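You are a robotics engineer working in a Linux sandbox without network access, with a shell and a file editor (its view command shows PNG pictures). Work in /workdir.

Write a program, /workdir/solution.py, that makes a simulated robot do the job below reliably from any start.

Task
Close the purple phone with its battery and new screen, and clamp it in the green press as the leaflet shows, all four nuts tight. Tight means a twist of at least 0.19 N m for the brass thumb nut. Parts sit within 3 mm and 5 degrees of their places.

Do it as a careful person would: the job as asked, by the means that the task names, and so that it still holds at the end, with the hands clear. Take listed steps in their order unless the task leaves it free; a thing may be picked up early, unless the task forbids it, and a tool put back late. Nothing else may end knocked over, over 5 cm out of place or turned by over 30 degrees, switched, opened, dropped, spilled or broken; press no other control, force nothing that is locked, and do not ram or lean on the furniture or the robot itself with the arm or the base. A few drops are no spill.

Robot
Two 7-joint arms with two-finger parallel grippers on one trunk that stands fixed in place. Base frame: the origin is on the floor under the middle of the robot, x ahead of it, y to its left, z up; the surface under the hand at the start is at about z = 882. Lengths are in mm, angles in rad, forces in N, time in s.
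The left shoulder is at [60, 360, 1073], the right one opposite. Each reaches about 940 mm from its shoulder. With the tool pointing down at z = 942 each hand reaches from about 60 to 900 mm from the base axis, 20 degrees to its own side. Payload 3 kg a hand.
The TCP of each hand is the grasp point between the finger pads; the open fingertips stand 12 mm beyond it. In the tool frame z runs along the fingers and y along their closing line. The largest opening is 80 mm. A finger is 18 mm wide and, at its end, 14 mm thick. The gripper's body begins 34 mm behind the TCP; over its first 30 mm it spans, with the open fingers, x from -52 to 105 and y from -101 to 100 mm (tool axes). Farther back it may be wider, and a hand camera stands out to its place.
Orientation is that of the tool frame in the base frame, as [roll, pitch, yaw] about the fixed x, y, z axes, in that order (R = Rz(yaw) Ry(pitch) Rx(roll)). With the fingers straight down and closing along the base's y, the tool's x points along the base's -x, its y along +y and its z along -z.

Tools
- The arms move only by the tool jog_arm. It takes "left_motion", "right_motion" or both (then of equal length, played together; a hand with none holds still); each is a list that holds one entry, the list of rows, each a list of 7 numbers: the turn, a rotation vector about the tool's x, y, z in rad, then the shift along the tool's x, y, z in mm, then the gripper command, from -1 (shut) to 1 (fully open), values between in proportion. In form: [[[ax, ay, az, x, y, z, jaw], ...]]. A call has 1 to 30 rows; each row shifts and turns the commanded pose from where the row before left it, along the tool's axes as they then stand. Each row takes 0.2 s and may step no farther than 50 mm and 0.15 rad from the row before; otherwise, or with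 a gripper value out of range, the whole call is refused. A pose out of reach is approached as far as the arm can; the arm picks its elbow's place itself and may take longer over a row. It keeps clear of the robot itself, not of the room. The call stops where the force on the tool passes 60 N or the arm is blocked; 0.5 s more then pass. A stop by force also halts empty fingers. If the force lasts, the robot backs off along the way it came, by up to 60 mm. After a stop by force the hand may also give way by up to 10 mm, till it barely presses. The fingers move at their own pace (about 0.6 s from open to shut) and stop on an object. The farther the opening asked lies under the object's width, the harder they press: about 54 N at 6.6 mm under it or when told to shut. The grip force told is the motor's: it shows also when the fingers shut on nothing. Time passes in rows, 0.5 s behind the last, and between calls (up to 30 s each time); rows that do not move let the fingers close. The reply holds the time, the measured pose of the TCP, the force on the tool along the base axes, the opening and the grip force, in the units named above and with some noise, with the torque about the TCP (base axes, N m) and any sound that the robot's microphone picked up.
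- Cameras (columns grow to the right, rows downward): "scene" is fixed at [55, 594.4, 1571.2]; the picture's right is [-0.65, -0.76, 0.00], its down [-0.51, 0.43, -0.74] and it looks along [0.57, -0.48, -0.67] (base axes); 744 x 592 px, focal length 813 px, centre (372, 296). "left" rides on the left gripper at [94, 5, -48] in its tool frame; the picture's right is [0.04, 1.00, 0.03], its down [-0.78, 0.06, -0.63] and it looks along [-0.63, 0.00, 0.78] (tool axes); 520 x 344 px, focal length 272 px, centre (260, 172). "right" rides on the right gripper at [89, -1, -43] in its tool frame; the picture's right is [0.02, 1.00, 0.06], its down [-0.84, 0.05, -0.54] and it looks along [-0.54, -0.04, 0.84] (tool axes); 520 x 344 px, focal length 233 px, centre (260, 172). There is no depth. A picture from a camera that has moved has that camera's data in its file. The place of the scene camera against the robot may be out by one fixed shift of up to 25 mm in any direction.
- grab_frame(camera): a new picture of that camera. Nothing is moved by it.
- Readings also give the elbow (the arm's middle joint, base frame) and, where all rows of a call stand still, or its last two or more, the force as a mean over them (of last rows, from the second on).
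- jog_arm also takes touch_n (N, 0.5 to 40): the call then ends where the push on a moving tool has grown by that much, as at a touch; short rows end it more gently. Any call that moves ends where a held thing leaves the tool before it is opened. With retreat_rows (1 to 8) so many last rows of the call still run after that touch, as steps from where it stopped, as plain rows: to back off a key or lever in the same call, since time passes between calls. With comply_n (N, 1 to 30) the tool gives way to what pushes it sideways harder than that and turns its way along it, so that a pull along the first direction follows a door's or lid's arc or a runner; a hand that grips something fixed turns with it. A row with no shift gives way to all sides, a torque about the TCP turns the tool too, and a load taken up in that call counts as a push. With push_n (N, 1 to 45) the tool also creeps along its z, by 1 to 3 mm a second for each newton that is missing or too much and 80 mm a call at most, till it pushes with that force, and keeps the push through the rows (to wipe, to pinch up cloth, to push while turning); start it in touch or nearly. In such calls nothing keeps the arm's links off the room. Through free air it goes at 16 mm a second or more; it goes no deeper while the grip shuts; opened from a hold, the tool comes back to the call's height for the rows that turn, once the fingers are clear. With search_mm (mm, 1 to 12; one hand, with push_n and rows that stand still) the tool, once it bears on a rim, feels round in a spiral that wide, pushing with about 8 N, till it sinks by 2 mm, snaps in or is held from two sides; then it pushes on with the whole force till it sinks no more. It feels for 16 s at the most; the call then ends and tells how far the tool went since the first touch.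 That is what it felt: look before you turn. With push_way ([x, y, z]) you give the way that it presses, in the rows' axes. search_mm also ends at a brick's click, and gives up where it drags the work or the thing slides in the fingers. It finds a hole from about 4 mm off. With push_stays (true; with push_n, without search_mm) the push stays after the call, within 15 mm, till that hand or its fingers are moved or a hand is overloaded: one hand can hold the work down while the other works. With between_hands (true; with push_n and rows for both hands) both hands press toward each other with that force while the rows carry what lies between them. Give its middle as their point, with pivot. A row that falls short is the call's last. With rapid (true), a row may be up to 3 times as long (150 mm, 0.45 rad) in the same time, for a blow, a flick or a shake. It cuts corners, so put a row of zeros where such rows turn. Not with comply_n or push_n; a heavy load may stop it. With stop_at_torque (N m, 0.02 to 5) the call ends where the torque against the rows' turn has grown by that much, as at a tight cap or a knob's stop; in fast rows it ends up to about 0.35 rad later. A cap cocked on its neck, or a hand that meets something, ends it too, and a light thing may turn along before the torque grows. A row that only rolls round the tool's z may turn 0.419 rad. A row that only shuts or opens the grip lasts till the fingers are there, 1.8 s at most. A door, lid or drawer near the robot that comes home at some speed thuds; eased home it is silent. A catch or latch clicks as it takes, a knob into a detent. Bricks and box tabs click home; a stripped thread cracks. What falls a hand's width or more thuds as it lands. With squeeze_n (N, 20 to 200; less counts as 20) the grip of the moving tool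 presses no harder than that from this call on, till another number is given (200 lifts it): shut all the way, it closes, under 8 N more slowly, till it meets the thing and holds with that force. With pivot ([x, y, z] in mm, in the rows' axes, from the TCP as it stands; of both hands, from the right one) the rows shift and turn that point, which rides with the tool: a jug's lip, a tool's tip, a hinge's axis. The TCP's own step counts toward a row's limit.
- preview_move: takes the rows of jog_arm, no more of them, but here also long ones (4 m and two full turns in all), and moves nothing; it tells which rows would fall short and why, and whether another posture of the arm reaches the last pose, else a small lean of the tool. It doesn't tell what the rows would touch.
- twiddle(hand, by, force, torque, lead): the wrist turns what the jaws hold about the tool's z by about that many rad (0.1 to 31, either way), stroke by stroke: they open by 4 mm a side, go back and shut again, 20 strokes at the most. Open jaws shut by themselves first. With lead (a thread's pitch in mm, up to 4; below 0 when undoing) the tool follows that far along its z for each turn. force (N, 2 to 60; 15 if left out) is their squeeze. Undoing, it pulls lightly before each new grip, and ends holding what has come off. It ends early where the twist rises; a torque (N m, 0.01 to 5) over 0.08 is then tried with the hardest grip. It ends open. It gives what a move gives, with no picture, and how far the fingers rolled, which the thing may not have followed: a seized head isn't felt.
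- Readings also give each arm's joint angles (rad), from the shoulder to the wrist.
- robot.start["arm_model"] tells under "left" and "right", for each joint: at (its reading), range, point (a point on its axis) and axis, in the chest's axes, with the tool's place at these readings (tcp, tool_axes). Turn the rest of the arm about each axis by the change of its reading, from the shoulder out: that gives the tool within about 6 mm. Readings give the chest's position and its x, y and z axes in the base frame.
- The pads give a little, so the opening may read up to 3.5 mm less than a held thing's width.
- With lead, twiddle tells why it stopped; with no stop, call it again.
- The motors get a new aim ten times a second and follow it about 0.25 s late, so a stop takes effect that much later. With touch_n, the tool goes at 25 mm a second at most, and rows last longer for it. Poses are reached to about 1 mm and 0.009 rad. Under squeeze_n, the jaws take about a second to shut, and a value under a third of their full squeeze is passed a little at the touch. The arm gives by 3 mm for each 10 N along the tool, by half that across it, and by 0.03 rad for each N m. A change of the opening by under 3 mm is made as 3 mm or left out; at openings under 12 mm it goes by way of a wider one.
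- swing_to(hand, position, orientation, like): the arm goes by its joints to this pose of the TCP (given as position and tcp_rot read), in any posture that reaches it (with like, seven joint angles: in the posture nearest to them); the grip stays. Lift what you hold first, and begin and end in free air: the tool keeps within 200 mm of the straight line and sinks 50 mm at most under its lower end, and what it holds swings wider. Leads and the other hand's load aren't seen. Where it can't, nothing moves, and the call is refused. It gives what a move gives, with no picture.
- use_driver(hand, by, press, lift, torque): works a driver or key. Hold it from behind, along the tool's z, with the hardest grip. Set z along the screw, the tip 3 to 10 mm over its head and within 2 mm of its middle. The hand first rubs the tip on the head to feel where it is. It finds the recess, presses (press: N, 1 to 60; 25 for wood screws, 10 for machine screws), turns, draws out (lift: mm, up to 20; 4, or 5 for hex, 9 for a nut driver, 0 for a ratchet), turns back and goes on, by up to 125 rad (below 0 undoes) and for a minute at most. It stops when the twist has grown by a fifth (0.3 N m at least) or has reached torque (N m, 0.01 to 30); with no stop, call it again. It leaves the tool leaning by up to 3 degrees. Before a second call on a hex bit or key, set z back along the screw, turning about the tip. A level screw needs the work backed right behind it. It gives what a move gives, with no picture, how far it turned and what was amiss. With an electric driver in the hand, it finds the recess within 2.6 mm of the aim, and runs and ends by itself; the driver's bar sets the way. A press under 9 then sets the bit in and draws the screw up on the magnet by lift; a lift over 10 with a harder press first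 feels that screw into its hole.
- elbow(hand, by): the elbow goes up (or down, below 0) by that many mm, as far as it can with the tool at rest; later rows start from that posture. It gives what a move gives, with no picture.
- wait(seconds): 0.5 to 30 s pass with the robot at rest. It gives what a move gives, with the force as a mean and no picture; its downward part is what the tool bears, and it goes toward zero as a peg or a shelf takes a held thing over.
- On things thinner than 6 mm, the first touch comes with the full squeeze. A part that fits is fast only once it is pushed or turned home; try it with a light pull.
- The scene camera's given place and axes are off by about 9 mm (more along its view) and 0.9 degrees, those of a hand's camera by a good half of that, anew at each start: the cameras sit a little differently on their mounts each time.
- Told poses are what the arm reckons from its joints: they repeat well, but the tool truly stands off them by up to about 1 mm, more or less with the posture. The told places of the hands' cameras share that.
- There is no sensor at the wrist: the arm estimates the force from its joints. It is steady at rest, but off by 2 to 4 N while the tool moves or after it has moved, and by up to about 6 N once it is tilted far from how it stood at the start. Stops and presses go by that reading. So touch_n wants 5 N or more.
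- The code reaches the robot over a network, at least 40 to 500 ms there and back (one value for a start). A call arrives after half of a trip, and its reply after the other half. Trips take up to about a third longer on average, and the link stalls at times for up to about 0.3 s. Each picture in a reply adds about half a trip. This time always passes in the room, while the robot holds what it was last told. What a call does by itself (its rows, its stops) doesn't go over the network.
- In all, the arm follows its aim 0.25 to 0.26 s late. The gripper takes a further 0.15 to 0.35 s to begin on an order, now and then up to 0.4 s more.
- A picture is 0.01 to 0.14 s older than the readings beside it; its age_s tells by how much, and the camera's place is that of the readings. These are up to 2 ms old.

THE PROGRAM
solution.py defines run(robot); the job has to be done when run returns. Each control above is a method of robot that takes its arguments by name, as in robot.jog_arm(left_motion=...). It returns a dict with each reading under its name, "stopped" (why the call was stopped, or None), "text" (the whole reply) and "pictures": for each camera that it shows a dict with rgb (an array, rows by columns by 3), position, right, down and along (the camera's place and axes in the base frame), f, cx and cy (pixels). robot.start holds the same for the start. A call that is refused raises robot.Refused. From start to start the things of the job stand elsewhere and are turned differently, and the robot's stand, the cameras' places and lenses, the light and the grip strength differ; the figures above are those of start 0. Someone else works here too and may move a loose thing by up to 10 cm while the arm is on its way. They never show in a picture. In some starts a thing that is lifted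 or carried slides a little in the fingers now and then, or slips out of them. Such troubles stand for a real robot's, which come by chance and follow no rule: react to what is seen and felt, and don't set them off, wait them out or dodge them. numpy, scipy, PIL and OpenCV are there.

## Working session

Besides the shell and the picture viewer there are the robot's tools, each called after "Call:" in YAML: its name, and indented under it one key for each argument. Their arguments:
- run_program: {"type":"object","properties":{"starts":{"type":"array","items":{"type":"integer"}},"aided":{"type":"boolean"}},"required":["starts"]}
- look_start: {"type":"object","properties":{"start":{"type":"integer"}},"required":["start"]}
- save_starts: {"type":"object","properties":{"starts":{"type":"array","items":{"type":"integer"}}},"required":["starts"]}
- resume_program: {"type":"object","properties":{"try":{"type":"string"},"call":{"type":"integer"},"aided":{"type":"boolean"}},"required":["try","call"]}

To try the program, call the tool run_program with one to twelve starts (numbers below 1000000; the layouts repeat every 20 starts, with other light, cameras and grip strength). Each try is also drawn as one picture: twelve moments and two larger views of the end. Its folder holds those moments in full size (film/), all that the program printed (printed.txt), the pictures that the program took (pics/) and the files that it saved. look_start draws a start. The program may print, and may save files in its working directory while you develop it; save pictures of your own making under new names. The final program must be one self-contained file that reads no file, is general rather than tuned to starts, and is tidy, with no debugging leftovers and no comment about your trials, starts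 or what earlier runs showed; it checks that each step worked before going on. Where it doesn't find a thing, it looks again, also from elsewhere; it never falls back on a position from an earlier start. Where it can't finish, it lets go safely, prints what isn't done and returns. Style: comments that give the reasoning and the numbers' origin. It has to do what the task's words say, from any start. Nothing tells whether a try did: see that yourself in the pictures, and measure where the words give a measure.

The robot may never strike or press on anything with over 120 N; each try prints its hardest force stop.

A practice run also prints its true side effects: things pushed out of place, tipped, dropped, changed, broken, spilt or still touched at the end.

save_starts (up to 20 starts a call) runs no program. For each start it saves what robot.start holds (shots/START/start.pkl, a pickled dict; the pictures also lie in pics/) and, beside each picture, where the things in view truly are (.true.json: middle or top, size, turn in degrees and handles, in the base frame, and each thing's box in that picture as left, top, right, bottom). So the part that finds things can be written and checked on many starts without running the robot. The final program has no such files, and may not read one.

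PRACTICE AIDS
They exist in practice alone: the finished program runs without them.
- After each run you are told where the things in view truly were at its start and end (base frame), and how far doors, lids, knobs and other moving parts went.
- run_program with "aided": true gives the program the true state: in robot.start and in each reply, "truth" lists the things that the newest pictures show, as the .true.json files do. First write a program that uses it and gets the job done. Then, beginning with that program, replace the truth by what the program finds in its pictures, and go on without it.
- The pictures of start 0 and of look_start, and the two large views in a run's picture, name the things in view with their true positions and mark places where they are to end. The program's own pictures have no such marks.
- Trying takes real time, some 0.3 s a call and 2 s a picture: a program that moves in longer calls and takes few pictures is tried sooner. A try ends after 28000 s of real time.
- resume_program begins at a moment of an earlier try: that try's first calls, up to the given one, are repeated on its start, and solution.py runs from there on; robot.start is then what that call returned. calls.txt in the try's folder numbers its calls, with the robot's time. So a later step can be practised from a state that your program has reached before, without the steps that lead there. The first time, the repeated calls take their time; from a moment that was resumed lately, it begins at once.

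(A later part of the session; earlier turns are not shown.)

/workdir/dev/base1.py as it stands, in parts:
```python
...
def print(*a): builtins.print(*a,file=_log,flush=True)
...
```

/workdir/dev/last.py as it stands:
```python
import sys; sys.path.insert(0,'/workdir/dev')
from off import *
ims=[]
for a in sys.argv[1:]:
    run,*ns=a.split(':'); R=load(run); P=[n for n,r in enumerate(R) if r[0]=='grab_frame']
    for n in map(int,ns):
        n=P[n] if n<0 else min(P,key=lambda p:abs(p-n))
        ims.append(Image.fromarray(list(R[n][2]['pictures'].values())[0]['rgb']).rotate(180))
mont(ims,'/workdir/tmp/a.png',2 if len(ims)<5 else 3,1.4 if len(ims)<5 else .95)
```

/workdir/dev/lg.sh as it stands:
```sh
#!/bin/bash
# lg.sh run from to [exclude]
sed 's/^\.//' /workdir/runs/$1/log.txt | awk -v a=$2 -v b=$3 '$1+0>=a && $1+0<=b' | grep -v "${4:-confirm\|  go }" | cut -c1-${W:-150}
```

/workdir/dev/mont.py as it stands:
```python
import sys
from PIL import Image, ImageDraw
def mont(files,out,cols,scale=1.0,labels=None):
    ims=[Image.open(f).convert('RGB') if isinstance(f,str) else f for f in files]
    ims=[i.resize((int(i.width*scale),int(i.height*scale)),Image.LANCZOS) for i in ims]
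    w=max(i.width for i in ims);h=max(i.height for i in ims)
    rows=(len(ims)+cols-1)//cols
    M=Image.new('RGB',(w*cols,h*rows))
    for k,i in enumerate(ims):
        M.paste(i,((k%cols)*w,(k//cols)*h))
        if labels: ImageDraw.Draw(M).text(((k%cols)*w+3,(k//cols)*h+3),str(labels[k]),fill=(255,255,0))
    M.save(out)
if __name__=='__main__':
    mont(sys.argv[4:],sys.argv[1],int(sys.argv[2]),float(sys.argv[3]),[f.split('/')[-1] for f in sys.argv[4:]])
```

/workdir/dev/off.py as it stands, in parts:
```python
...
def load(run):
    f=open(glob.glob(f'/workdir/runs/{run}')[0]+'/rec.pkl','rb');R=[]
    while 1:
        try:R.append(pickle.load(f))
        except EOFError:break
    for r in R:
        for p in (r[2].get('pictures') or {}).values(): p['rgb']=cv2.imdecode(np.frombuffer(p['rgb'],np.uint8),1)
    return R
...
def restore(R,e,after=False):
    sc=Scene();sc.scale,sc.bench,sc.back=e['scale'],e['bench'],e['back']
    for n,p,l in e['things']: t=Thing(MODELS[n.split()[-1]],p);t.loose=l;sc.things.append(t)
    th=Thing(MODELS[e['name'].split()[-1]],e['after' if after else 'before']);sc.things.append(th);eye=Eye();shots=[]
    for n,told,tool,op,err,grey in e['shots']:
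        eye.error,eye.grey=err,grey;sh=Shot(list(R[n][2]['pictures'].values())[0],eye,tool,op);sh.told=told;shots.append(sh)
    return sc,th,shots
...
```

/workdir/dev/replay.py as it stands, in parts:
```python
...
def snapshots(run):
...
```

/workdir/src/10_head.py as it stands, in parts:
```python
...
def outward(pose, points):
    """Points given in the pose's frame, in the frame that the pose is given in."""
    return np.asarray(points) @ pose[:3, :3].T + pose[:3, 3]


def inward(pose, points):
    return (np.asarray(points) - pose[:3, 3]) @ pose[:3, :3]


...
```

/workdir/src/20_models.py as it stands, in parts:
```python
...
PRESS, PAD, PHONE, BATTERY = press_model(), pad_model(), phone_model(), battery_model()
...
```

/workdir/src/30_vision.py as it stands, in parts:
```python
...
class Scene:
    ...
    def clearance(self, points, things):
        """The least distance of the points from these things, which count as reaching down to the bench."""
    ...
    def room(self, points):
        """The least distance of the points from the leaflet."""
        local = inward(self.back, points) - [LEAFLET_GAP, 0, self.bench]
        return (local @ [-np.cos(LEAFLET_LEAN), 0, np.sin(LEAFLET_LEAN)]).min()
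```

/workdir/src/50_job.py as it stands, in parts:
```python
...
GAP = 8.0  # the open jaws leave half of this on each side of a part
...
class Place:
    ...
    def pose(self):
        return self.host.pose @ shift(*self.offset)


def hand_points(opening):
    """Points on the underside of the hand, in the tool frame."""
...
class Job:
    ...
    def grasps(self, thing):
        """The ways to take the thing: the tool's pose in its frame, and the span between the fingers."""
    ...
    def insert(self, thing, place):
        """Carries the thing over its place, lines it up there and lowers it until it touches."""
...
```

```bash
cd /workdir && W=170 dev/lg.sh 019_start135 160 222 'confirm\|  go \|press \|STOP\| off ' | cut -c1-150; python - <<'E'
import sys; sys.path.insert(0,'dev')
from off import *
R=load('019_start135')
for n in (150,151,152):
    name,k,r=R[n]
    print(n,{a:b for a,b in k.items() if 'motion' not in a},[l for l in r['text'].split('\n') if not l.startswith(('left','chest','right_j','right_e','right j'))][:14], [t for t in r['truth'] if t['name'].endswith('spacer')])
E
rm -f tmp/a.png; python dev/last.py 019_start135:134:136:147:149
```

```text
160 257   found spacer <374.2 -216.6 879.1 h-0.0 t0.0> TRUE 373 -211 885 h-154 t0
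162 260   grasp <579.3 -31.2 890.5 h-150.0 t0.0> clear 9.78 room 27.58 merit 7.71
165 269   lies [0.91, 0.69] <578.7 -31.0 878.4 h-0.0 t0.0> TRUE 579 -31 878 h172 t0
166 272   short -0.59 [0.2 0.1 0.6 -4.3 -1.5 3.6] [-1.2 2.2 -0.6]
167 274   gripped 17.50 18.51 35.90
171 284   held 0.07 [0.0 0.0 -0.0 -0.0 0.0 0.0] 17.50 35.80 TRUE 380 47 964 h-56 t0
173 286   held 0.17 [-0.0 0.0 -0.2 -0.0 -0.0 -0.0] 17.50 36.10 TRUE 380 47 933 h-56 t0
174 290   down 0.09 [-0.1 0.2 -0.1 -1.6 -4.7 2.1] [-2.5 -0.4 4.7] 17.50
178 295 ADD spacer
180 297   grasp <373.4 -211.8 898.0 h-20.0 t0.0> clear 0.34 room 230.34 merit 5.31
182 299   lies [0.91, 0.91] <372.8 -211.5 885.9 h-0.0 t0.0> TRUE 373 -211 885 h-154 t0
183 302   short -0.32 [0.4 0.0 0.3 -0.7 3.2 -0.5] [-3.3 0.0 0.7]
184 304   gripped 17.50 18.51 35.50
187 309   held 0.27 [-0.0 -0.0 -0.2 0.0 0.0 0.0] 17.50 35.80 TRUE 480 -71 965 h-152 t0
189 311   held 0.27 [-0.0 -0.0 -0.2 0.0 -0.0 -0.0] 17.50 35.50 TRUE 480 -71 933 h-152 t0
190 314   down -0.43 [-0.2 -0.0 0.4 1.8 -0.3 0.7] [-2.6 -0.2 5.5] 17.50
194 319 ADD spacer
196 322   grasp <656.1 71.7 890.2 h-10.0 t0.0> clear 9.77 room 22.27 merit 9.85
198 324   lies [0.95, 0.0] <656.1 71.7 877.1 h-0.0 t0.0> TRUE 620 63 878 h172 t0
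198 324   found spacer <619.7 62.9 877.5 h0.0 t0.0> TRUE 620 63 878 h172 t0
198 324 TROUBLE the spacer is not where it was
201 328 ADD spacer
203 331   grasp <619.6 62.8 890.6 h-50.0 t0.0> clear 3.78 room 22.31 merit 8.23
205 334   lies [0.9, 0.9] <619.3 62.9 877.9 h-0.0 t0.0> TRUE 620 63 878 h172 t0
206 337   short -0.16 [0.4 -0.1 0.2 -0.3 0.5 1.9] [0.4 2.3 0.7]
207 338   gripped 17.50 18.51 36.20
210 345   held 0.07 [0.0 -0.0 0.2 0.0 0.0 -0.0] 17.50 36.00 TRUE 354 -28 965 h-157 t0
212 346   held 0.17 [-0.0 -0.0 -0.1 0.0 0.0 -0.0] 17.50 35.70 TRUE 355 -29 932 h-157 t0
213 350   down 0.65 [-0.5 0.1 -0.6 1.4 0.4 -2.1] [-3.2 -0.9 7.4] 17.50
217 354 ADD spacer
219 357   grasp <676.0 9.6 890.8 h-10.0 t0.0> clear 26.40 room -6.04 merit 3.34
221 359   lies [0.93, 0.93] <676.0 9.5 877.5 h0.0 t0.0> TRUE 676 10 878 h-130 t0
222 362   short 0.27 [0.4 -0.0 -0.3 -1.0 -0.8 4.1] [-1.6 -0.4 -0.1]
150 {'touch_n': 8} ['time: 240.7', 'right_position: [374.8, -209.7, 897.9]', 'right_tcp_rot: [-3.138, 0.002, 2.813]', 'right_ft_force: [-1.4, 1.3, 1.9]', 'right_ft_torque: [-0.14, -0.07, 0.0]', 'right_gripper_width: 26.7', 'right_finger_force: 0.0'] [{'name': 'nylon spacer', 'centre': [656.0, 72.0, 882.0], 'size': [19.0, 19.0, 7.0], 'yaw': 165.0, 'tilt': 0, 'foot_top_z': [878.0, 886.0]}, {'name': 'nylon spacer', 'centre': [676.0, 10.0, 882.0], 'size': [19.0, 19.0, 7.0], 'yaw': -130.0, 'tilt': 0, 'foot_top_z': [878.0, 886.0]}, {'name': 'nylon spacer', 'centre': [373.0, -210.0, 889.0], 'size': [19.0, 19.0, 7.0], 'yaw': -154.0, 'tilt': 0, 'foot_top_z': [885.0, 893.0]}, {'name': 'nylon spacer', 'centre': [579.0, -31.0, 882.0], 'size': [19.0, 19.0, 7.0], 'yaw': 172.0, 'tilt': 0, 'foot_top_z': [878.0, 886.0]}]
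151 {'squeeze_n': 40} ['time: 242.0', 'right_position: [374.5, -209.8, 899.0]', 'right_tcp_rot: [-3.138, 0.002, 2.813]', 'right_ft_force: [-2.5, 1.3, 4.2]', 'right_mean force: [-2.24, 0.78, 3.61]', 'right_ft_torque: [-0.08, -0.16, 0.01]', 'right_gripper_width: 17.8', 'right_finger_force: 19.5', 'stops so far: 1, the hardest at 77 N', 'stopped in row 1 (right hand): the force on the tool passed its limit at 77 N (the readings are from after the stop); the commanded pose is now the measured one'] [{'name': 'nylon spacer', 'centre': [656.0, 72.0, 882.0], 'size': [19.0, 19.0, 7.0], 'yaw': 165.0, 'tilt': 0, 'foot_top_z': [878.0, 886.0]}, {'name': 'nylon spacer', 'centre': [676.0, 10.0, 882.0], 'size': [19.0, 19.0, 7.0], 'yaw': -130.0, 'tilt': 0, 'foot_top_z': [878.0, 886.0]}, {'name': 'nylon spacer', 'centre': [373.0, -210.0, 889.0], 'size': [19.0, 19.0, 7.0], 'yaw': -154.0, 'tilt': 3, 'foot_top_z': [885.0, 894.0]}, {'name': 'nylon spacer', 'centre': [579.0, -31.0, 882.0], 'size': [19.0, 19.0, 7.0], 'yaw': 172.0, 'tilt': 0, 'foot_top_z': [878.0, 886.0]}]
152 {} ['time: 243.8', 'right_position: [374.6, -209.7, 908.7]', 'right_tcp_rot: [-3.138, 0.002, 2.813]', 'right_ft_force: [-0.8, 1.3, 0.2]', 'right_ft_torque: [-0.04, -0.06, 0.0]', 'right_gripper_width: 0.0', 'right_finger_force: 46.6', 'stops so far: 1, the hardest at 77 N'] [{'name': 'nylon spacer', 'centre': [656.0, 72.0, 882.0], 'size': [19.0, 19.0, 7.0], 'yaw': 165.0, 'tilt': 0, 'foot_top_z': [878.0, 886.0]}, {'name': 'nylon spacer', 'centre': [676.0, 10.0, 882.0], 'size': [19.0, 19.0, 7.0], 'yaw': -130.0, 'tilt': 0, 'foot_top_z': [878.0, 886.0]}, {'name': 'nylon spacer', 'centre': [373.0, -211.0, 889.0], 'size': [19.0, 19.0, 7.0], 'yaw': -154.0, 'tilt': 0, 'foot_top_z': [885.0, 893.0]}, {'name': 'nylon spacer', 'centre':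 [579.0, -31.0, 882.0], 'size': [19.0, 19.0, 7.0], 'yaw': 172.0, 'tilt': 0, 'foot_top_z': [878.0, 886.0]}]
```

View /workdir/tmp/a.png

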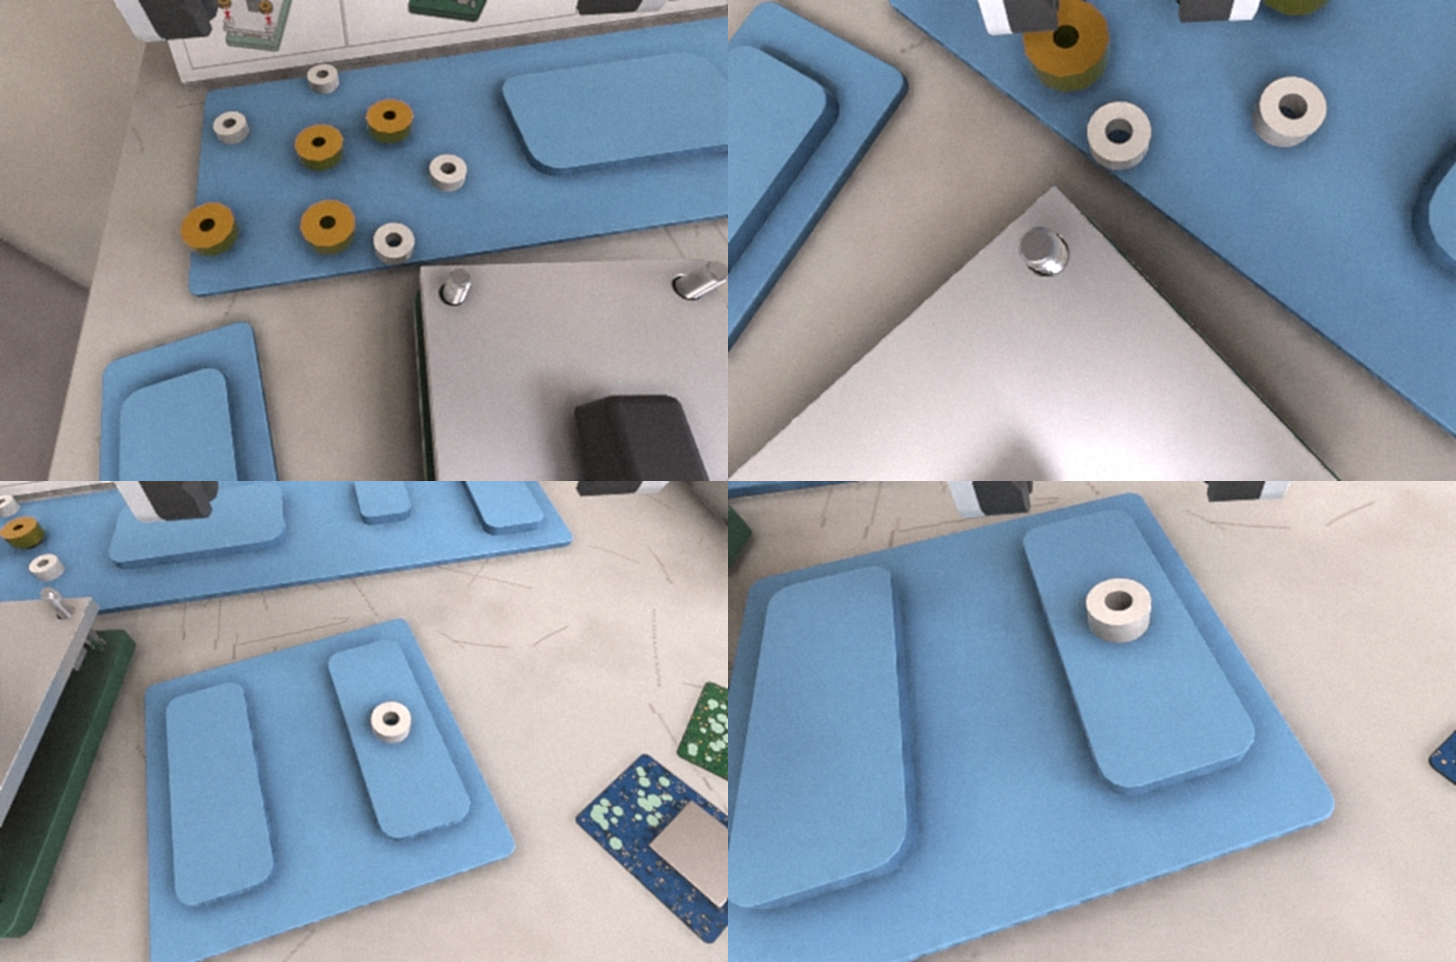

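```bash
cd /workdir && grep -B3 -A1 "passed its limit" runs/0*/log.txt | grep -v "  go \|confirm" | cut -c6-170 | head -70; echo; grep -h -B1 "  gripped 1[6-9]" runs/01[3-9]*/log.txt | grep short | awk '{print $4, $NF}' | tr -d ']' | python -c "
import sys,numpy as np
a=np.loadtxt(sys.stdin); print(len(a), np.percentile(a,[0,5,25,50,75,95,100],axis=0).T)"
```

```text
013_start101/log.txt-21 26   cal 0.79 [-2.4 -1.9 7.3 -6.7 6.1 -2.4] 98.56 <399.4 93.0 875.8 h2.7 t0.2>
013_start101/log.txt:23 30   STOP stopped in row 7 (left hand): the force on the tool passed its limit at 60 N (the readings are from after the stop); the commanded 
013_start101/log.txt-23 30   felt 0.26 [1.2 -0.3 0.7]

013_start104/log.txt-273 438   press 0.81 [-0.2 -0.3 -0.1 -0.1 -0.0 1.1]
013_start104/log.txt-273 438   off [-0.5 -0.5 -0.1 -0.6 -4.4 4.8]
013_start104/log.txt-274 441   down -0.26 [0.4 0.0 0.3 -1.5 0.6 -2.2] [-0.4 0.1 4.3] 24.40
013_start104/log.txt:275 443   STOP stopped in row 9 (right hand): the force on the tool passed its limit at 60 N (the readings are from after the stop); the command
013_start104/log.txt-.275 443   stroke 5.03 0.34 True <452.7 96.2 944.5 h111.6 t0.2> [0.4 0.6 0.6] 1.11 24.20 TRUE 453 95 930 h-45 t0

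019_start135/log.txt-149 238   lies [0.93, 0.9] <373.7 -211.3 885.9 h-18.7 t0.0> TRUE 373 -210 885 h-154 t0
019_start135/log.txt-150 241   short -0.33 [-0.0 0.2 0.3 4.4 -0.8 0.7] [-1.4 1.3 1.9]
019_start135/log.txt:151 242   STOP stopped in row 1 (right hand): the force on the tool passed its limit at 77 N (the readings are from after the stop); the command
019_start135/log.txt-151 242   gripped 17.80 18.51 19.50

140 [[-0.9    -0.5605 -0.2325  0.04    0.2625  0.633   1.37  ]
 [-2.2    -0.91    0.      0.8     1.5     3.105   4.3   ]]
```

```bash
cd /workdir && grep "  grasp" runs/019*/log.txt | awk '{t=$8; gsub(/[t>]/,"",t); if (t+0>5 || $10<2) print}' | cut -c6-140; W=150 dev/lg.sh 019_start132 168 186 'confirm\|  go \|press \| off '; cat > dev/t24.py <<'E'
import sys; sys.path.insert(0,'/workdir/dev')
from nuts import *
for a in sys.argv[1:]:
    run,n=a.split(':');n=int(n)
    R=load(run);S=snapshots(run);e=[e for e in S if e['n']==n and e['name'] in('spacer','nut')][-1]
    sc,th,_=restore(R,e,True);job=Job.__new__(Job);job.scene=sc
    others=[t for t in sc.things if t is not th];press=[t for t in others if t.model is PRESS][0]
    print(a,inward(press.pose,th.pose[:3,3])/sc.scale)
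    c=np.array([(sc.clearance(p:=outward(th.pose@g,hand_points(s+GAP)),others),sc.room(p)) for g,s in job.grasps(th)]).reshape(36,3,2)
    print(' up',c[:,0,0].round(0).astype(int),'room',c[:,0,1].min().round());print(' lean max',c[:,1:,0].max())
E
```

```text
019_start120/log.txt:171 266   grasp <707.9 301.3 899.8 h10.0 t0.0> clear 1.31 room 7.32 merit 3.09
019_start127/log.txt:150 210   grasp <634.6 94.8 903.2 h-0.0 t20.1> clear 10.19 room 13.92 merit 3.76
019_start127/log.txt:164 234   grasp <363.1 -125.4 909.4 h-6.4 t0.0> clear 0.59 room 245.07 merit 5.59
019_start127/log.txt:198 285   grasp <627.8 227.9 903.4 h0.0 t20.1> clear 8.20 room 20.45 merit 5.28
019_start129/log.txt:175 247   grasp <704.9 84.9 899.8 h-10.0 t20.1> clear 5.31 room 26.05 merit 2.12
019_start129/log.txt:189 272   grasp <437.9 -104.1 906.1 h-13.7 t0.0> clear 0.88 room 209.26 merit 5.88
019_start129/log.txt:237 343   grasp <437.1 -103.6 906.6 h-13.7 t0.0> clear 1.37 room 210.24 merit 6.37
019_start129/log.txt:289 424   grasp <436.8 -103.1 906.7 h-10.0 t0.0> clear 1.48 room 209.36 merit 6.41
019_start130/log.txt:194 290   grasp <619.8 270.6 896.1 h0.0 t20.1> clear 16.47 room 21.55 merit 5.37
019_start130/log.txt:208 316   grasp <404.5 -100.1 900.9 h1.3 t0.0> clear 0.50 room 221.02 merit 5.50
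019_start132/log.txt:170 276   grasp <666.1 245.2 888.4 h-0.0 t0.0> clear -0.45 room 1.98 merit -0.13
019_start132/log.txt:283 470   grasp <414.7 -65.8 894.4 h-10.0 t0.0> clear 0.32 room 206.49 merit 5.32
019_start134/log.txt:99 148   grasp <447.4 175.6 911.2 h4.0 t0.0> clear -0.34 room 218.66 merit 4.53
019_start135/log.txt:134 209   grasp <552.7 12.3 892.7 h30.0 t20.1> clear 6.74 room 62.51 merit 4.54
019_start135/log.txt:147 236   grasp <373.9 -211.1 898.6 h-18.7 t0.0> clear 0.92 room 230.62 merit 5.92
019_start135/log.txt:180 297   grasp <373.4 -211.8 898.0 h-20.0 t0.0> clear 0.34 room 230.34 merit 5.31
168 273 ADD spacer
170 276   grasp <666.1 245.2 888.4 h-0.0 t0.0> clear -0.45 room 1.98 merit -0.13
172 279   lies [0.9, 0.93] <665.7 245.6 875.8 h-0.0 t0.0> TRUE 666 246 876 h96 t0
173 282   STOP stopped in row 8 (left hand): the force on the tool changed by as much as was asked; the commanded pose now lies on the row's line, as 
173 282   short 6.10 [-0.2 -0.6 -6.1 -3.6 3.9 -0.4] [-1.2 -0.3 -1.6]
173 282 TROUBLE the fingers met something beside the spacer
176 285 ADD spacer
178 288   grasp <665.8 245.3 888.7 h-30.0 t0.0> clear 2.73 room -10.22 merit -0.17
180 291   lies [0.95, 0.91] <665.6 245.5 876.1 h-0.0 t0.0> TRUE 666 246 876 h96 t0
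181 294   short 0.24 [0.3 -0.1 -0.2 0.3 2.9 -2.0] [-1.1 -0.6 1.0]
182 295   gripped 17.70 19.00 34.60
185 302   held 0.68 [0.0 0.0 0.2 -0.0 -0.0 0.0] 17.70 34.30 TRUE 346 126 963 h116 t0
```

```bash
cd /workdir && python dev/t24.py 019_start127:152 019_start127:200 019_start129:177 019_start130:196 019_start132:172 019_start135:136; python - <<'E'
import json
for s in (12,15):
  print({t['name'] for c in ('scene','left','right') for t in json.load(open(f'/workdir/shots/{s}/pics/000_{c}.true.json'))['things']})
E
grep -h "  grasp" runs/01[3-9]*/log.txt | awk '$12<5{print $12}' | sort -n | tr '\n' ' '; rm -f tmp/a.png; python - <<'E'
import sys; sys.path.insert(0,'/workdir/dev')
from off import *
import os
print(os.listdir('/workdir/runs/019_start132/film')[:14])
ims=[Image.open('/workdir/shots/12/pics/000_scene.png').convert('RGB'),Image.open('/workdir/shots/10/pics/000_scene.png').convert('RGB')]
mont(ims,'/workdir/tmp/a.png',2,1.0)
E
```

```text
019_start127:152 [242.2   22.28   4.83]
 up [35 26 25 22 16  9  9  9  9  9  9  9  9 16 23 28 33 35 35 26 25 22 16  9  9  9  9  9  9  9  9 16 23 28 33 35] room -70.0
 lean max inf
019_start127:200 [220.96 154.94   4.39]
 up [                  27 -9223372036854775808 -9223372036854775808 -9223372036854775808 -9223372036854775808                   28                   22                   17                   15                   16
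                   16                   15                   16                   20                   23                   24                   23                   24                   27 -9223372036854775808
 -9223372036854775808 -9223372036854775808 -9223372036854775808                   28                   22                   17                   15                   16                   16                   15
                   16                   20                   23                   24                   23                   24] room -64.0
 lean max inf
019_start129:177 [262.28  24.77   3.83]
 up [ 9  9  9  9  9 10 13 11 12 12 11 12 16 22 29 23 15  9  9  9  9  9  9 10 13 11 12 12 11 12 16 22 29 23 15  9] room -56.0
 lean max 30.837517107682853
019_start130:196 [263.55 143.3    3.98]
 up [32 35 34 30 27 21 15 10 10 10 10 10 10 10 10 17 23 28 32 35 34 30 27 21 15 10 10 10 10 10 10 10 10 17 23 28] room -61.0
 lean max inf
019_start132:172 [238.34 138.3    4.39]
 up [-1 -1 -2 -2  2  7 11 14 15 18 18 15 14 11  7  2 -2 -2 -1 -1 -2 -2  2  7 11 14 15 18 18 15 14 11  7  2 -2 -2] room -57.0
 lean max 19.599712335227597
019_start135:136 [113.78  64.31   4.1 ]
 up [-8 -8 -8 -5 -1  0 -3 -1 -8 -9 -9 -8 -8 -9 -7 -7 -8 -8 -4 -2 -1  0 -1  0 -3 -1 -8 -9 -9 -8 -8 -9 -7 -7 -8 -8] room 48.0
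 lean max 6.6869263629204525
{'replacement screen', 'pouch battery', 'nylon spacer', 'pressure plate', 'brass thumb nut', 'green screen press', 'phone mat', 'open purple phone', 'red press pad'}
{'replacement screen', 'pouch battery', 'nylon spacer', 'pressure plate', 'brass thumb nut', 'green screen press', 'bath lid', 'open purple phone', 'red press pad'}
-11.76 -11.17 -10.89 -10.22 -9.92 -9.75 -9.46 -8.33 -7.54 -6.80 -6.04 -6.02 -5.63 -4.06 -3.90 -3.80 -3.65 -3.63 -3.61 -3.35 -3.31 0.81 0.94 1.00 1.98 2.16 2.59 3.54 4.31 4.82 ['03_132s.png', '04_187s.png', '08_734s.png', '00_0s.png', '02_86s.png', '07_565s.png', '05_264s.png', '11_1190s.png', '09_865s.png', '10_1019s.png', '06_409s.png', '01_42s.png']/workdir/dev/t24.py:10: RuntimeWarning: invalid value encountered in cast
  print(' up',c[:,0,0].round(0).astype(int),'room',c[:,0,1].min().round());print(' lean max',c[:,1:,0].max())
```

View /workdir/tmp/a.png

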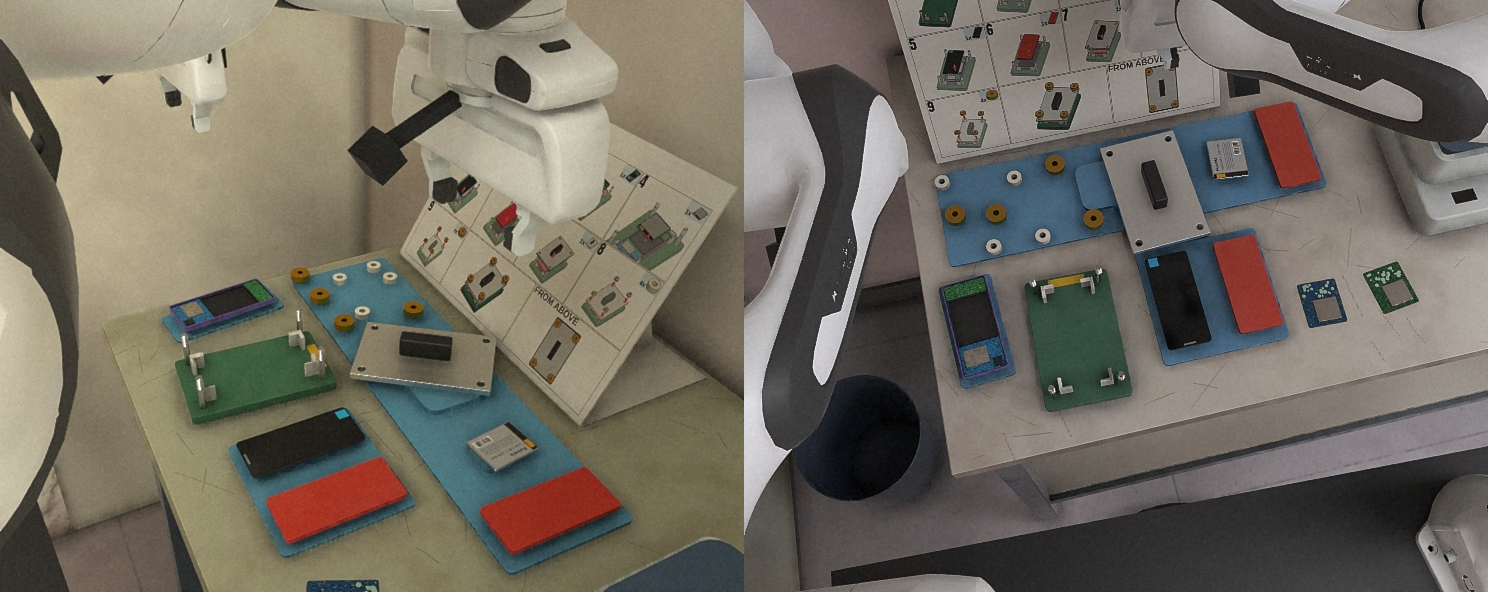

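```bash
cd /workdir && for d in runs/01[3-9]*; do awk -v d=$(basename $d) '$3=="pull"{s=s" "$4} END{if(s)print d,s}' $d/log.txt; done; W=150 dev/lg.sh 019_start132 248 326 'confirm\|  go \|press \|STOP'
```

```text
013_start101  0.00 0.00 0.10 0.00
013_start103  1.20
013_start104  0.00 3.60 0.00 0.00
013_start105  0.00
013_start111  1.30 2.10 1.90 0.00
013_start113  0.00 1.50 1.60 2.20
013_start116  0.10 0.00 0.00 0.00
014_start102  0.00 0.10 -0.20 0.00
014_start109  0.00 0.00 0.00 0.00
016_start108  0.10 0.00 0.10 0.00
016_start118  0.00 0.00 0.10 0.00
016_start129  0.00 0.10
019_start120  0.10 0.00 0.00 0.00
019_start122  0.00 0.00 0.00 0.00
019_start126  0.00 1.70 0.00 0.00 0.00
019_start127  0.00 0.00 0.00 0.00
019_start129  0.00 0.00 0.10 0.00
019_start130  0.10 0.00 1.60 0.10 1.40 0.00
019_start132  0.10 0.00 1.70 0.20 1.80 1.40 0.00
019_start134  0.10 0.00 1.70 0.00 0.10
019_start135  0.00 0.00 0.10 0.00
019_start137  0.00 0.00 0.00 0.10
248 409   grasp <562.8 309.0 887.8 h-10.0 t0.0> clear 24.99 room 102.71 merit 10.00
250 411   lies [0.92, 1.0] <561.6 309.4 874.5 h-0.0 t0.0> TRUE 561 310 876 h133 t0
251 414   short -0.26 [0.5 0.4 0.3 1.6 2.0 1.1] [-0.1 0.1 -0.1]
252 416   gripped 25.60 26.22 17.60
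255 422   held 0.88 [0.0 0.4 0.6 -0.0 0.0 0.0] 25.60 17.40 TRUE 344 126 964 h-160 t0
257 424   held 0.85 [0.0 -0.1 -0.5 0.0 0.0 -0.0] 25.60 17.50 TRUE 346 126 933 h-159 t0
257 424   off 0 [-0.4 -0.5 -0.1 -2.0 0.2 -4.9]
258 427   down 0.63 [0.2 -0.8 -0.6 -0.0 0.2 -4.9] [-0.9 -1.8 4.8] 24.30
259 431   stroke 5.03 0.80 False <345.0 125.7 943.2 h128.6 t0.4> [-4.0 1.4 9.6] -2.58 24.30 TRUE 341 131 926 h-72 t10
260 432   pull 1.70 [0.2 -1.3 -3.1]
265 443   held 0.42 [0.0 0.1 4.5 -0.0 -0.0 0.0] 24.10 17.20 TRUE 349 132 930 h-144 t11
265 443   off 0 [0.6 0.1 -4.3 -1.2 -2.8 -0.5]
266 446   down 5.05 [0.4 -0.1 -5.1 -1.2 -2.8 1.5] [-1.2 -1.2 -0.4] 24.10
269 448   held 0.44 [-0.0 0.1 0.3 -0.0 -0.0 0.0] 24.10 17.40 TRUE 349 132 926 h-144 t11
269 448   off 1.30 [0.4 -0.1 0.1 -1.2 -2.8 1.3]
270 450   down 5.28 [-1.4 -0.4 -5.3 5.0 2.2 1.3] [-1.9 -2.2 -1.7] 24.30
273 452   held 0.50 [0.0 0.0 -0.1 -0.0 -0.0 -0.0] 24.30 17.10 TRUE 350 132 926 h-144 t10
273 452   off -1.30 [-0.3 0.1 0.3 5.0 2.2 1.7]
274 454   down 5.42 [0.8 -0.5 -5.4 -1.1 -3.8 -9.3] [-2.0 -2.4 -0.3] 24.10
275 456 TROUBLE the nut does not go in
277 463   aside <404.7 -63.3 892.7 h-10.0 t0.1> 4.62 TRUE 360 207 926 h-17 t0
281 468 ADD nut
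283 470   grasp <414.7 -65.8 894.4 h-10.0 t0.0> clear 0.32 room 206.49 merit 5.32
285 473   lies [0.83, 0.94] <413.5 -65.5 880.8 h-10.0 t0.0> TRUE 413 -65 882 h149 t0
286 476   short -0.14 [-0.6 0.6 0.1 0.4 -0.1 0.3] [-0.7 -0.2 -2.3]
287 477   gripped 24.30 26.22 16.80
290 483   held 0.85 [0.0 0.5 0.1 -0.0 0.0 -0.0] 24.30 16.50 TRUE 344 126 965 h-146 t0
292 485   held 0.88 [0.0 0.2 -0.0 -0.0 0.0 0.0] 24.30 16.80 TRUE 345 126 933 h-146 t0
292 485   off 0 [-0.3 -0.0 0.1 1.1 0.3 -0.7]
293 487   down -0.84 [-0.6 0.0 0.8 1.1 0.3 -0.7] [0.0 -2.7 1.5] 24.30
294 491   stroke 5.02 0.80 False <343.6 128.5 940.8 h128.9 t0.1> [-6.0 6.2 3.8] -2.53 24.30 TRUE 345 127 926 h-74 t0
295 492   pull 0.20 [-4.9 2.9 -4.3]
300 503 ADD nut
302 506   grasp <648.8 159.7 887.1 h-10.0 t0.0> clear 12.93 room 9.93 merit 7.48
304 508   lies [0.88, 0.97] <647.0 160.3 875.1 h-0.0 t0.0> TRUE 647 161 876 h-76 t0
305 511   short -0.10 [0.6 -0.0 0.1 -1.6 1.9 -3.9] [-0.6 -0.8 -0.1]
306 513   gripped 24.30 26.22 17.30
309 519   held 0.96 [0.0 -0.0 -0.7 -0.0 0.0 0.0] 24.30 17.60 TRUE 493 182 964 h7 t0
311 520   held 0.96 [0.0 -0.1 0.4 0.0 0.0 -0.0] 24.30 17.30 TRUE 494 181 933 h7 t0
311 520   off 0 [0.4 -0.1 0.1 0.3 -1.7 -3.5]
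312 522   down 1.20 [-1.2 -0.6 -1.2 2.5 -4.7 -4.5] [-1.2 1.8 -0.5] 24.30
313 527   stroke 5.02 0.80 False <493.6 182.7 943.8 h146.0 t0.4> [-1.6 1.1 2.9] -3.40 24.30 TRUE 495 183 926 h78 t6
314 528   pull 1.80 [-1.2 -1.5 -2.0]
319 539   held 0.93 [-0.0 -0.2 -1.1 0.0 0.0 -0.0] 24.30 16.90 TRUE 494 181 931 h7 t0
319 539   off 0 [-0.2 -0.3 2.5 4.5 -1.7 5.0]
320 541   down 0.77 [-0.3 -1.5 -0.8 7.5 -1.8 -4.0] [0.1 1.7 7.1] 25.10
321 545   stroke 4.93 0.78 False <494.3 182.9 944.5 h151.6 t0.4> [-2.8 3.0 9.8] -3.31 25.10 TRUE 497 182 924 h86 t12
322 546   pull 1.40 [-2.3 1.6 -0.9]
```

```bash
cd /workdir && cat > dev/t25.py <<'E'
import glob,re,sys,numpy as np
rows=[]
for f in sorted(sum((glob.glob('/workdir/runs/'+a+'*/log.txt') for a in sys.argv[1:]),[])):
    last={}
    for l in open(f):
        w=l.lstrip('.').replace('[',' ').replace(']',' ').split()
        if len(w)<4: continue
        last[w[2]]=w
        if w[2]=='pull':
            d=last['down'];o=last['off'];s=last['stroke'];h=last['held']
            rows.append((np.hypot(float(d[4]),float(d[5])),f.split('/')[3][:3]+'_'+f.split('/')[3][9:],d[0],'down',*d[3:6],'F',*d[10:13],'w',h[10],d[13],'off',*o[-6:-4],'ff',h[11],'pull',w[3],s[-1],'XXX' if float(w[3])>.7 else ''))
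for r in sorted(rows): print('%.1f'%r[0],*r[1:])
E
python dev/t25.py 014 016 019
```

```text
0.1 019_120 272 down 0.51 0.0 -0.1 F -1.5 0.5 -0.4 w 27.40 27.00 off -0.2 -0.1 ff 18.90 pull 0.00 t0 
0.1 019_132 239 down -0.63 -0.1 -0.0 F 0.0 -0.5 1.0 w 24.30 24.30 off 0.3 -0.9 ff 18.10 pull 0.00 t0 
0.1 019_134 303 down 1.96 -0.1 -0.0 F -0.2 -0.1 -1.0 w 24.60 23.80 off -0.4 0.2 ff 19.20 pull 0.00 t0 
0.1 019_134 323 down -0.41 0.1 -0.0 F 0.2 -0.8 3.6 w 25.00 23.80 off -0.4 -0.2 ff 16.50 pull 0.10 t0 
0.1 019_127 258 down -1.65 -0.1 0.1 F -0.6 -0.7 0.2 w 26.70 26.70 off 0.7 0.5 ff 18.00 pull 0.00 t0 
0.1 019_129 318 down -0.68 -0.1 -0.1 F 0.1 1.2 7.0 w 26.60 26.20 off 0.9 0.1 ff 17.20 pull 0.00 t0 
0.2 014_109 280 down -0.09 -0.0 -0.2 F -1.2 0.3 2.3 w 26.40 24.80 off -0.6 0.2 ff 16.70 pull 0.00 t0 
0.2 016_108 250 down -0.55 0.1 -0.2 F 1.2 0.2 1.7 w 24.60 24.20 off -0.1 -0.3 ff 20.20 pull 0.10 t0 
0.2 016_118 243 down 0.93 -0.1 0.2 F -0.4 0.1 5.3 w 23.80 23.80 off 0.0 0.2 ff 19.70 pull 0.00 t0 
0.2 016_118 264 down -0.03 0.1 -0.2 F 0.7 0.0 1.0 w 24.60 23.80 off 0.3 -0.1 ff 18.30 pull 0.00 t0 
0.2 016_118 283 down 0.67 -0.1 -0.2 F -1.4 -0.1 6.4 w 25.10 24.30 off 0.2 -0.4 ff 18.90 pull 0.10 t0 
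0.2 019_120 214 down 1.02 0.2 0.1 F -0.4 0.0 0.3 w 26.70 26.90 off -0.3 0.5 ff 18.90 pull 0.10 t0 
0.2 019_129 261 down -0.49 0.1 -0.2 F 1.0 -0.4 5.2 w 26.20 25.50 off -0.2 -0.3 ff 16.60 pull 0.00 t0 
0.2 019_129 299 down -0.80 -0.2 -0.1 F 0.2 1.5 5.9 w 24.70 24.70 off 0.8 -0.8 ff 17.70 pull 0.10 t0 
0.2 019_130 280 down 1.36 0.2 -0.1 F 0.4 -2.7 -1.1 w 26.60 26.20 off -0.6 0.0 ff 16.10 pull 0.10 t0 
0.2 019_134 276 down 0.02 -0.2 0.1 F -0.6 0.6 6.7 w 24.60 23.80 off -0.4 -0.2 ff 16.00 pull 0.00 t0 
0.2 019_137 210 down -0.42 -0.1 0.2 F -0.5 0.4 1.7 w 27.20 25.50 off 0.2 -0.5 ff 16.20 pull 0.00 t0 
0.2 019_137 229 down -0.97 0.2 -0.1 F -0.4 -1.4 -1.1 w 27.20 26.90 off 0.4 0.2 ff 16.30 pull 0.00 t0 
0.3 014_109 242 down -0.90 -0.2 0.2 F -0.3 -0.2 0.4 w 24.80 24.80 off -0.6 -0.6 ff 16.40 pull 0.00 t0 
0.3 019_127 297 down -1.43 -0.2 0.2 F -1.5 0.3 2.3 w 27.30 27.30 off -0.1 -0.7 ff 18.80 pull 0.00 t0 
0.3 019_130 300 down 1.50 -0.3 -0.0 F -2.1 -0.4 -0.4 w 26.20 24.60 off 0.0 0.3 ff 15.60 pull 1.40 t6 XXX
0.3 014_102 295 down 1.08 -0.1 0.3 F 1.5 -0.2 1.5 w 26.40 26.40 off 0.2 0.1 ff 19.50 pull 0.00 t0 
0.3 016_129 282 down 0.16 0.1 -0.3 F -0.9 1.6 6.0 w 26.20 24.70 off 0.4 0.2 ff 16.90 pull 0.10 t0 
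0.3 019_122 234 down 1.67 0.3 -0.1 F -4.2 1.6 10.5 w 24.80 24.80 off 0.0 -0.3 ff 18.70 pull 0.00 t0 
0.3 019_130 308 down 0.33 0.1 0.3 F 0.2 -1.0 -0.5 w 24.60 24.60 off 0.0 0.3 ff 16.20 pull 0.00 t0 
0.3 019_137 248 down -1.21 0.3 -0.1 F -0.7 -0.9 -0.7 w 25.50 25.50 off -0.1 -0.4 ff 16.50 pull 0.00 t0 
0.4 019_126 240 down -1.05 -0.3 -0.2 F -0.1 0.0 1.1 w 24.60 24.90 off -0.1 0.4 ff 18.90 pull 0.00 t0 
0.4 019_134 295 down 0.53 0.0 -0.4 F -0.1 -0.7 6.1 w 24.20 25.00 off -0.3 0.2 ff 15.90 pull 1.70 t2 XXX
0.4 019_126 212 down -0.59 -0.4 0.1 F -0.7 1.1 2.5 w 24.90 24.90 off -0.6 -0.5 ff 18.70 pull 0.00 t0 
0.4 019_127 277 down -1.56 0.1 0.4 F -1.4 -0.7 1.7 w 26.10 25.50 off 0.3 -0.2 ff 17.70 pull 0.00 t0 
0.4 019_129 280 down -0.74 -0.3 -0.3 F 0.3 0.4 5.2 w 26.20 24.70 off -0.5 -0.7 ff 16.90 pull 0.00 t0 
0.4 019_137 268 down -0.92 -0.3 -0.3 F -1.2 0.2 0.2 w 25.50 25.50 off 0.6 -0.8 ff 16.10 pull 0.10 t0 
0.4 016_129 240 down -0.03 -0.2 -0.4 F -1.5 1.1 6.9 w 24.70 24.70 off 0.8 0.8 ff 16.80 pull 0.00 t0 
0.4 019_120 252 down 1.13 -0.4 0.2 F -1.9 0.1 -0.6 w 26.50 26.00 off 0.5 0.1 ff 18.70 pull 0.00 t0 
0.4 019_130 253 down -0.60 0.2 -0.4 F 0.3 -1.7 0.1 w 24.60 24.60 off 0.1 0.1 ff 16.70 pull 0.00 t0 
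0.5 014_102 314 down 0.86 -0.5 0.0 F -1.4 -0.1 0.9 w 24.90 24.90 off -0.4 0.1 ff 19.00 pull 0.10 t0 
0.5 019_135 306 down 0.34 -0.3 0.4 F -3.0 -0.2 5.3 w 25.10 23.80 off -0.2 -0.5 ff 17.30 pull 0.00 t0 
0.5 016_108 230 down -1.33 -0.1 -0.5 F 1.4 -0.9 1.4 w 24.20 24.20 off 0.1 -0.4 ff 19.70 pull 0.00 t0 
0.5 019_122 253 down 1.79 -0.1 0.5 F -2.7 -0.2 0.2 w 26.60 24.80 off -0.6 0.4 ff 17.40 pull 0.00 t0 
0.5 019_126 280 down -0.53 0.5 0.2 F -2.0 0.7 6.0 w 26.20 26.20 off 0.4 0.3 ff 17.20 pull 0.00 t0 
0.5 019_132 220 down -0.89 -0.5 0.2 F -1.2 0.9 -0.6 w 24.30 24.30 off 0.0 -0.5 ff 18.50 pull 0.10 t0 
0.5 019_135 266 down -0.36 -0.2 0.5 F -5.0 2.3 1.7 w 23.80 23.80 off 0.1 0.0 ff 17.30 pull 0.00 t0 
0.6 016_108 270 down -0.87 -0.4 0.4 F 0.5 0.2 3.0 w 25.30 25.10 off 0.7 0.6 ff 19.60 pull 0.00 t0 
0.6 019_127 239 down -1.42 0.4 0.4 F -2.7 0.6 0.2 w 27.30 27.00 off 0.3 0.4 ff 18.10 pull 0.00 t0 
0.6 019_135 286 down 0.04 0.4 -0.4 F -1.9 1.5 4.7 w 23.80 23.80 off 0.2 -0.4 ff 17.60 pull 0.10 t0 
0.6 019_122 215 down 1.77 0.5 -0.3 F -5.7 -0.4 6.4 w 26.20 24.80 off 0.3 0.6 ff 17.10 pull 0.00 t0 
0.6 019_132 293 down -0.84 -0.6 0.0 F 0.0 -2.7 1.5 w 24.30 24.30 off -0.3 -0.0 ff 16.80 pull 0.20 t0 
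0.6 019_120 233 down 0.47 0.2 -0.6 F -0.3 -1.2 0.1 w 26.20 25.50 off 0.2 -0.3 ff 14.10 pull 0.00 t0 
0.6 014_109 261 down -0.14 -0.5 -0.4 F -1.7 -1.0 0.9 w 26.40 25.70 off 0.5 -0.6 ff 16.70 pull 0.00 t0 
0.7 016_108 210 down -0.13 0.6 -0.3 F 1.7 -0.4 1.7 w 25.40 24.20 off 0.4 -0.4 ff 19.60 pull 0.10 t0 
0.7 019_122 272 down 1.45 -0.6 -0.3 F -2.3 0.2 7.2 w 26.20 24.80 off 0.3 0.3 ff 17.00 pull 0.00 t0 
0.7 019_126 232 down 0.10 -0.6 -0.3 F -1.2 2.8 7.0 w 24.60 24.60 off -0.2 0.3 ff 18.20 pull 1.70 t5 XXX
0.7 014_102 352 down 0.77 -0.7 0.0 F -1.1 1.3 6.1 w 26.40 26.40 off -0.3 0.2 ff 19.30 pull 0.00 t0 
0.7 019_134 241 down -0.45 -0.7 0.0 F 0.6 0.3 0.4 w 23.80 23.80 off -0.7 -0.1 ff 16.20 pull 0.10 t0 
0.7 014_102 333 down 0.76 -0.7 -0.1 F -3.7 2.7 6.0 w 26.70 26.40 off 0.6 -0.5 ff 19.40 pull -0.20 t0 
0.7 014_109 299 down -0.93 0.2 -0.7 F -1.6 -0.1 2.8 w 26.70 26.70 off -0.4 0.5 ff 15.60 pull 0.00 t0 
0.7 019_130 234 down 0.34 -0.7 0.2 F -2.0 -0.1 5.6 w 26.20 25.90 off -0.4 -0.1 ff 16.70 pull 0.10 t0 
0.8 019_126 260 down 0.42 -0.1 -0.8 F -1.2 0.1 7.4 w 25.70 26.40 off -0.3 -0.6 ff 16.30 pull 0.00 t0 
0.8 019_132 258 down 0.63 0.2 -0.8 F -0.9 -1.8 4.8 w 25.60 24.30 off -0.4 -0.5 ff 17.50 pull 1.70 t10 XXX
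0.9 016_118 302 down -0.52 -0.8 0.3 F -1.3 2.6 4.2 w 23.80 23.80 off -0.4 0.5 ff 20.50 pull 0.00 t0 
1.0 019_135 246 down -0.99 -0.6 0.8 F 0.2 1.5 -1.5 w 23.80 23.80 off -0.1 0.6 ff 18.50 pull 0.00 t0 
1.3 019_132 312 down 1.20 -1.2 -0.6 F -1.2 1.8 -0.5 w 24.30 24.30 off 0.4 -0.1 ff 17.30 pull 1.80 t6 XXX
1.5 019_130 272 down 1.46 0.9 -1.2 F -0.8 -1.0 8.1 w 26.60 26.20 off -0.6 -0.9 ff 15.90 pull 1.60 t9 XXX
1.5 019_132 320 down 0.77 -0.3 -1.5 F 0.1 1.7 7.1 w 24.30 25.10 off -0.2 -0.3 ff 16.90 pull 1.40 t12 XXX
1.7 019_132 328 down -1.55 -1.5 -0.7 F -0.2 -0.6 1.4 w 24.30 24.10 off -0.3 0.2 ff 17.20 pull 0.00 t0 
```

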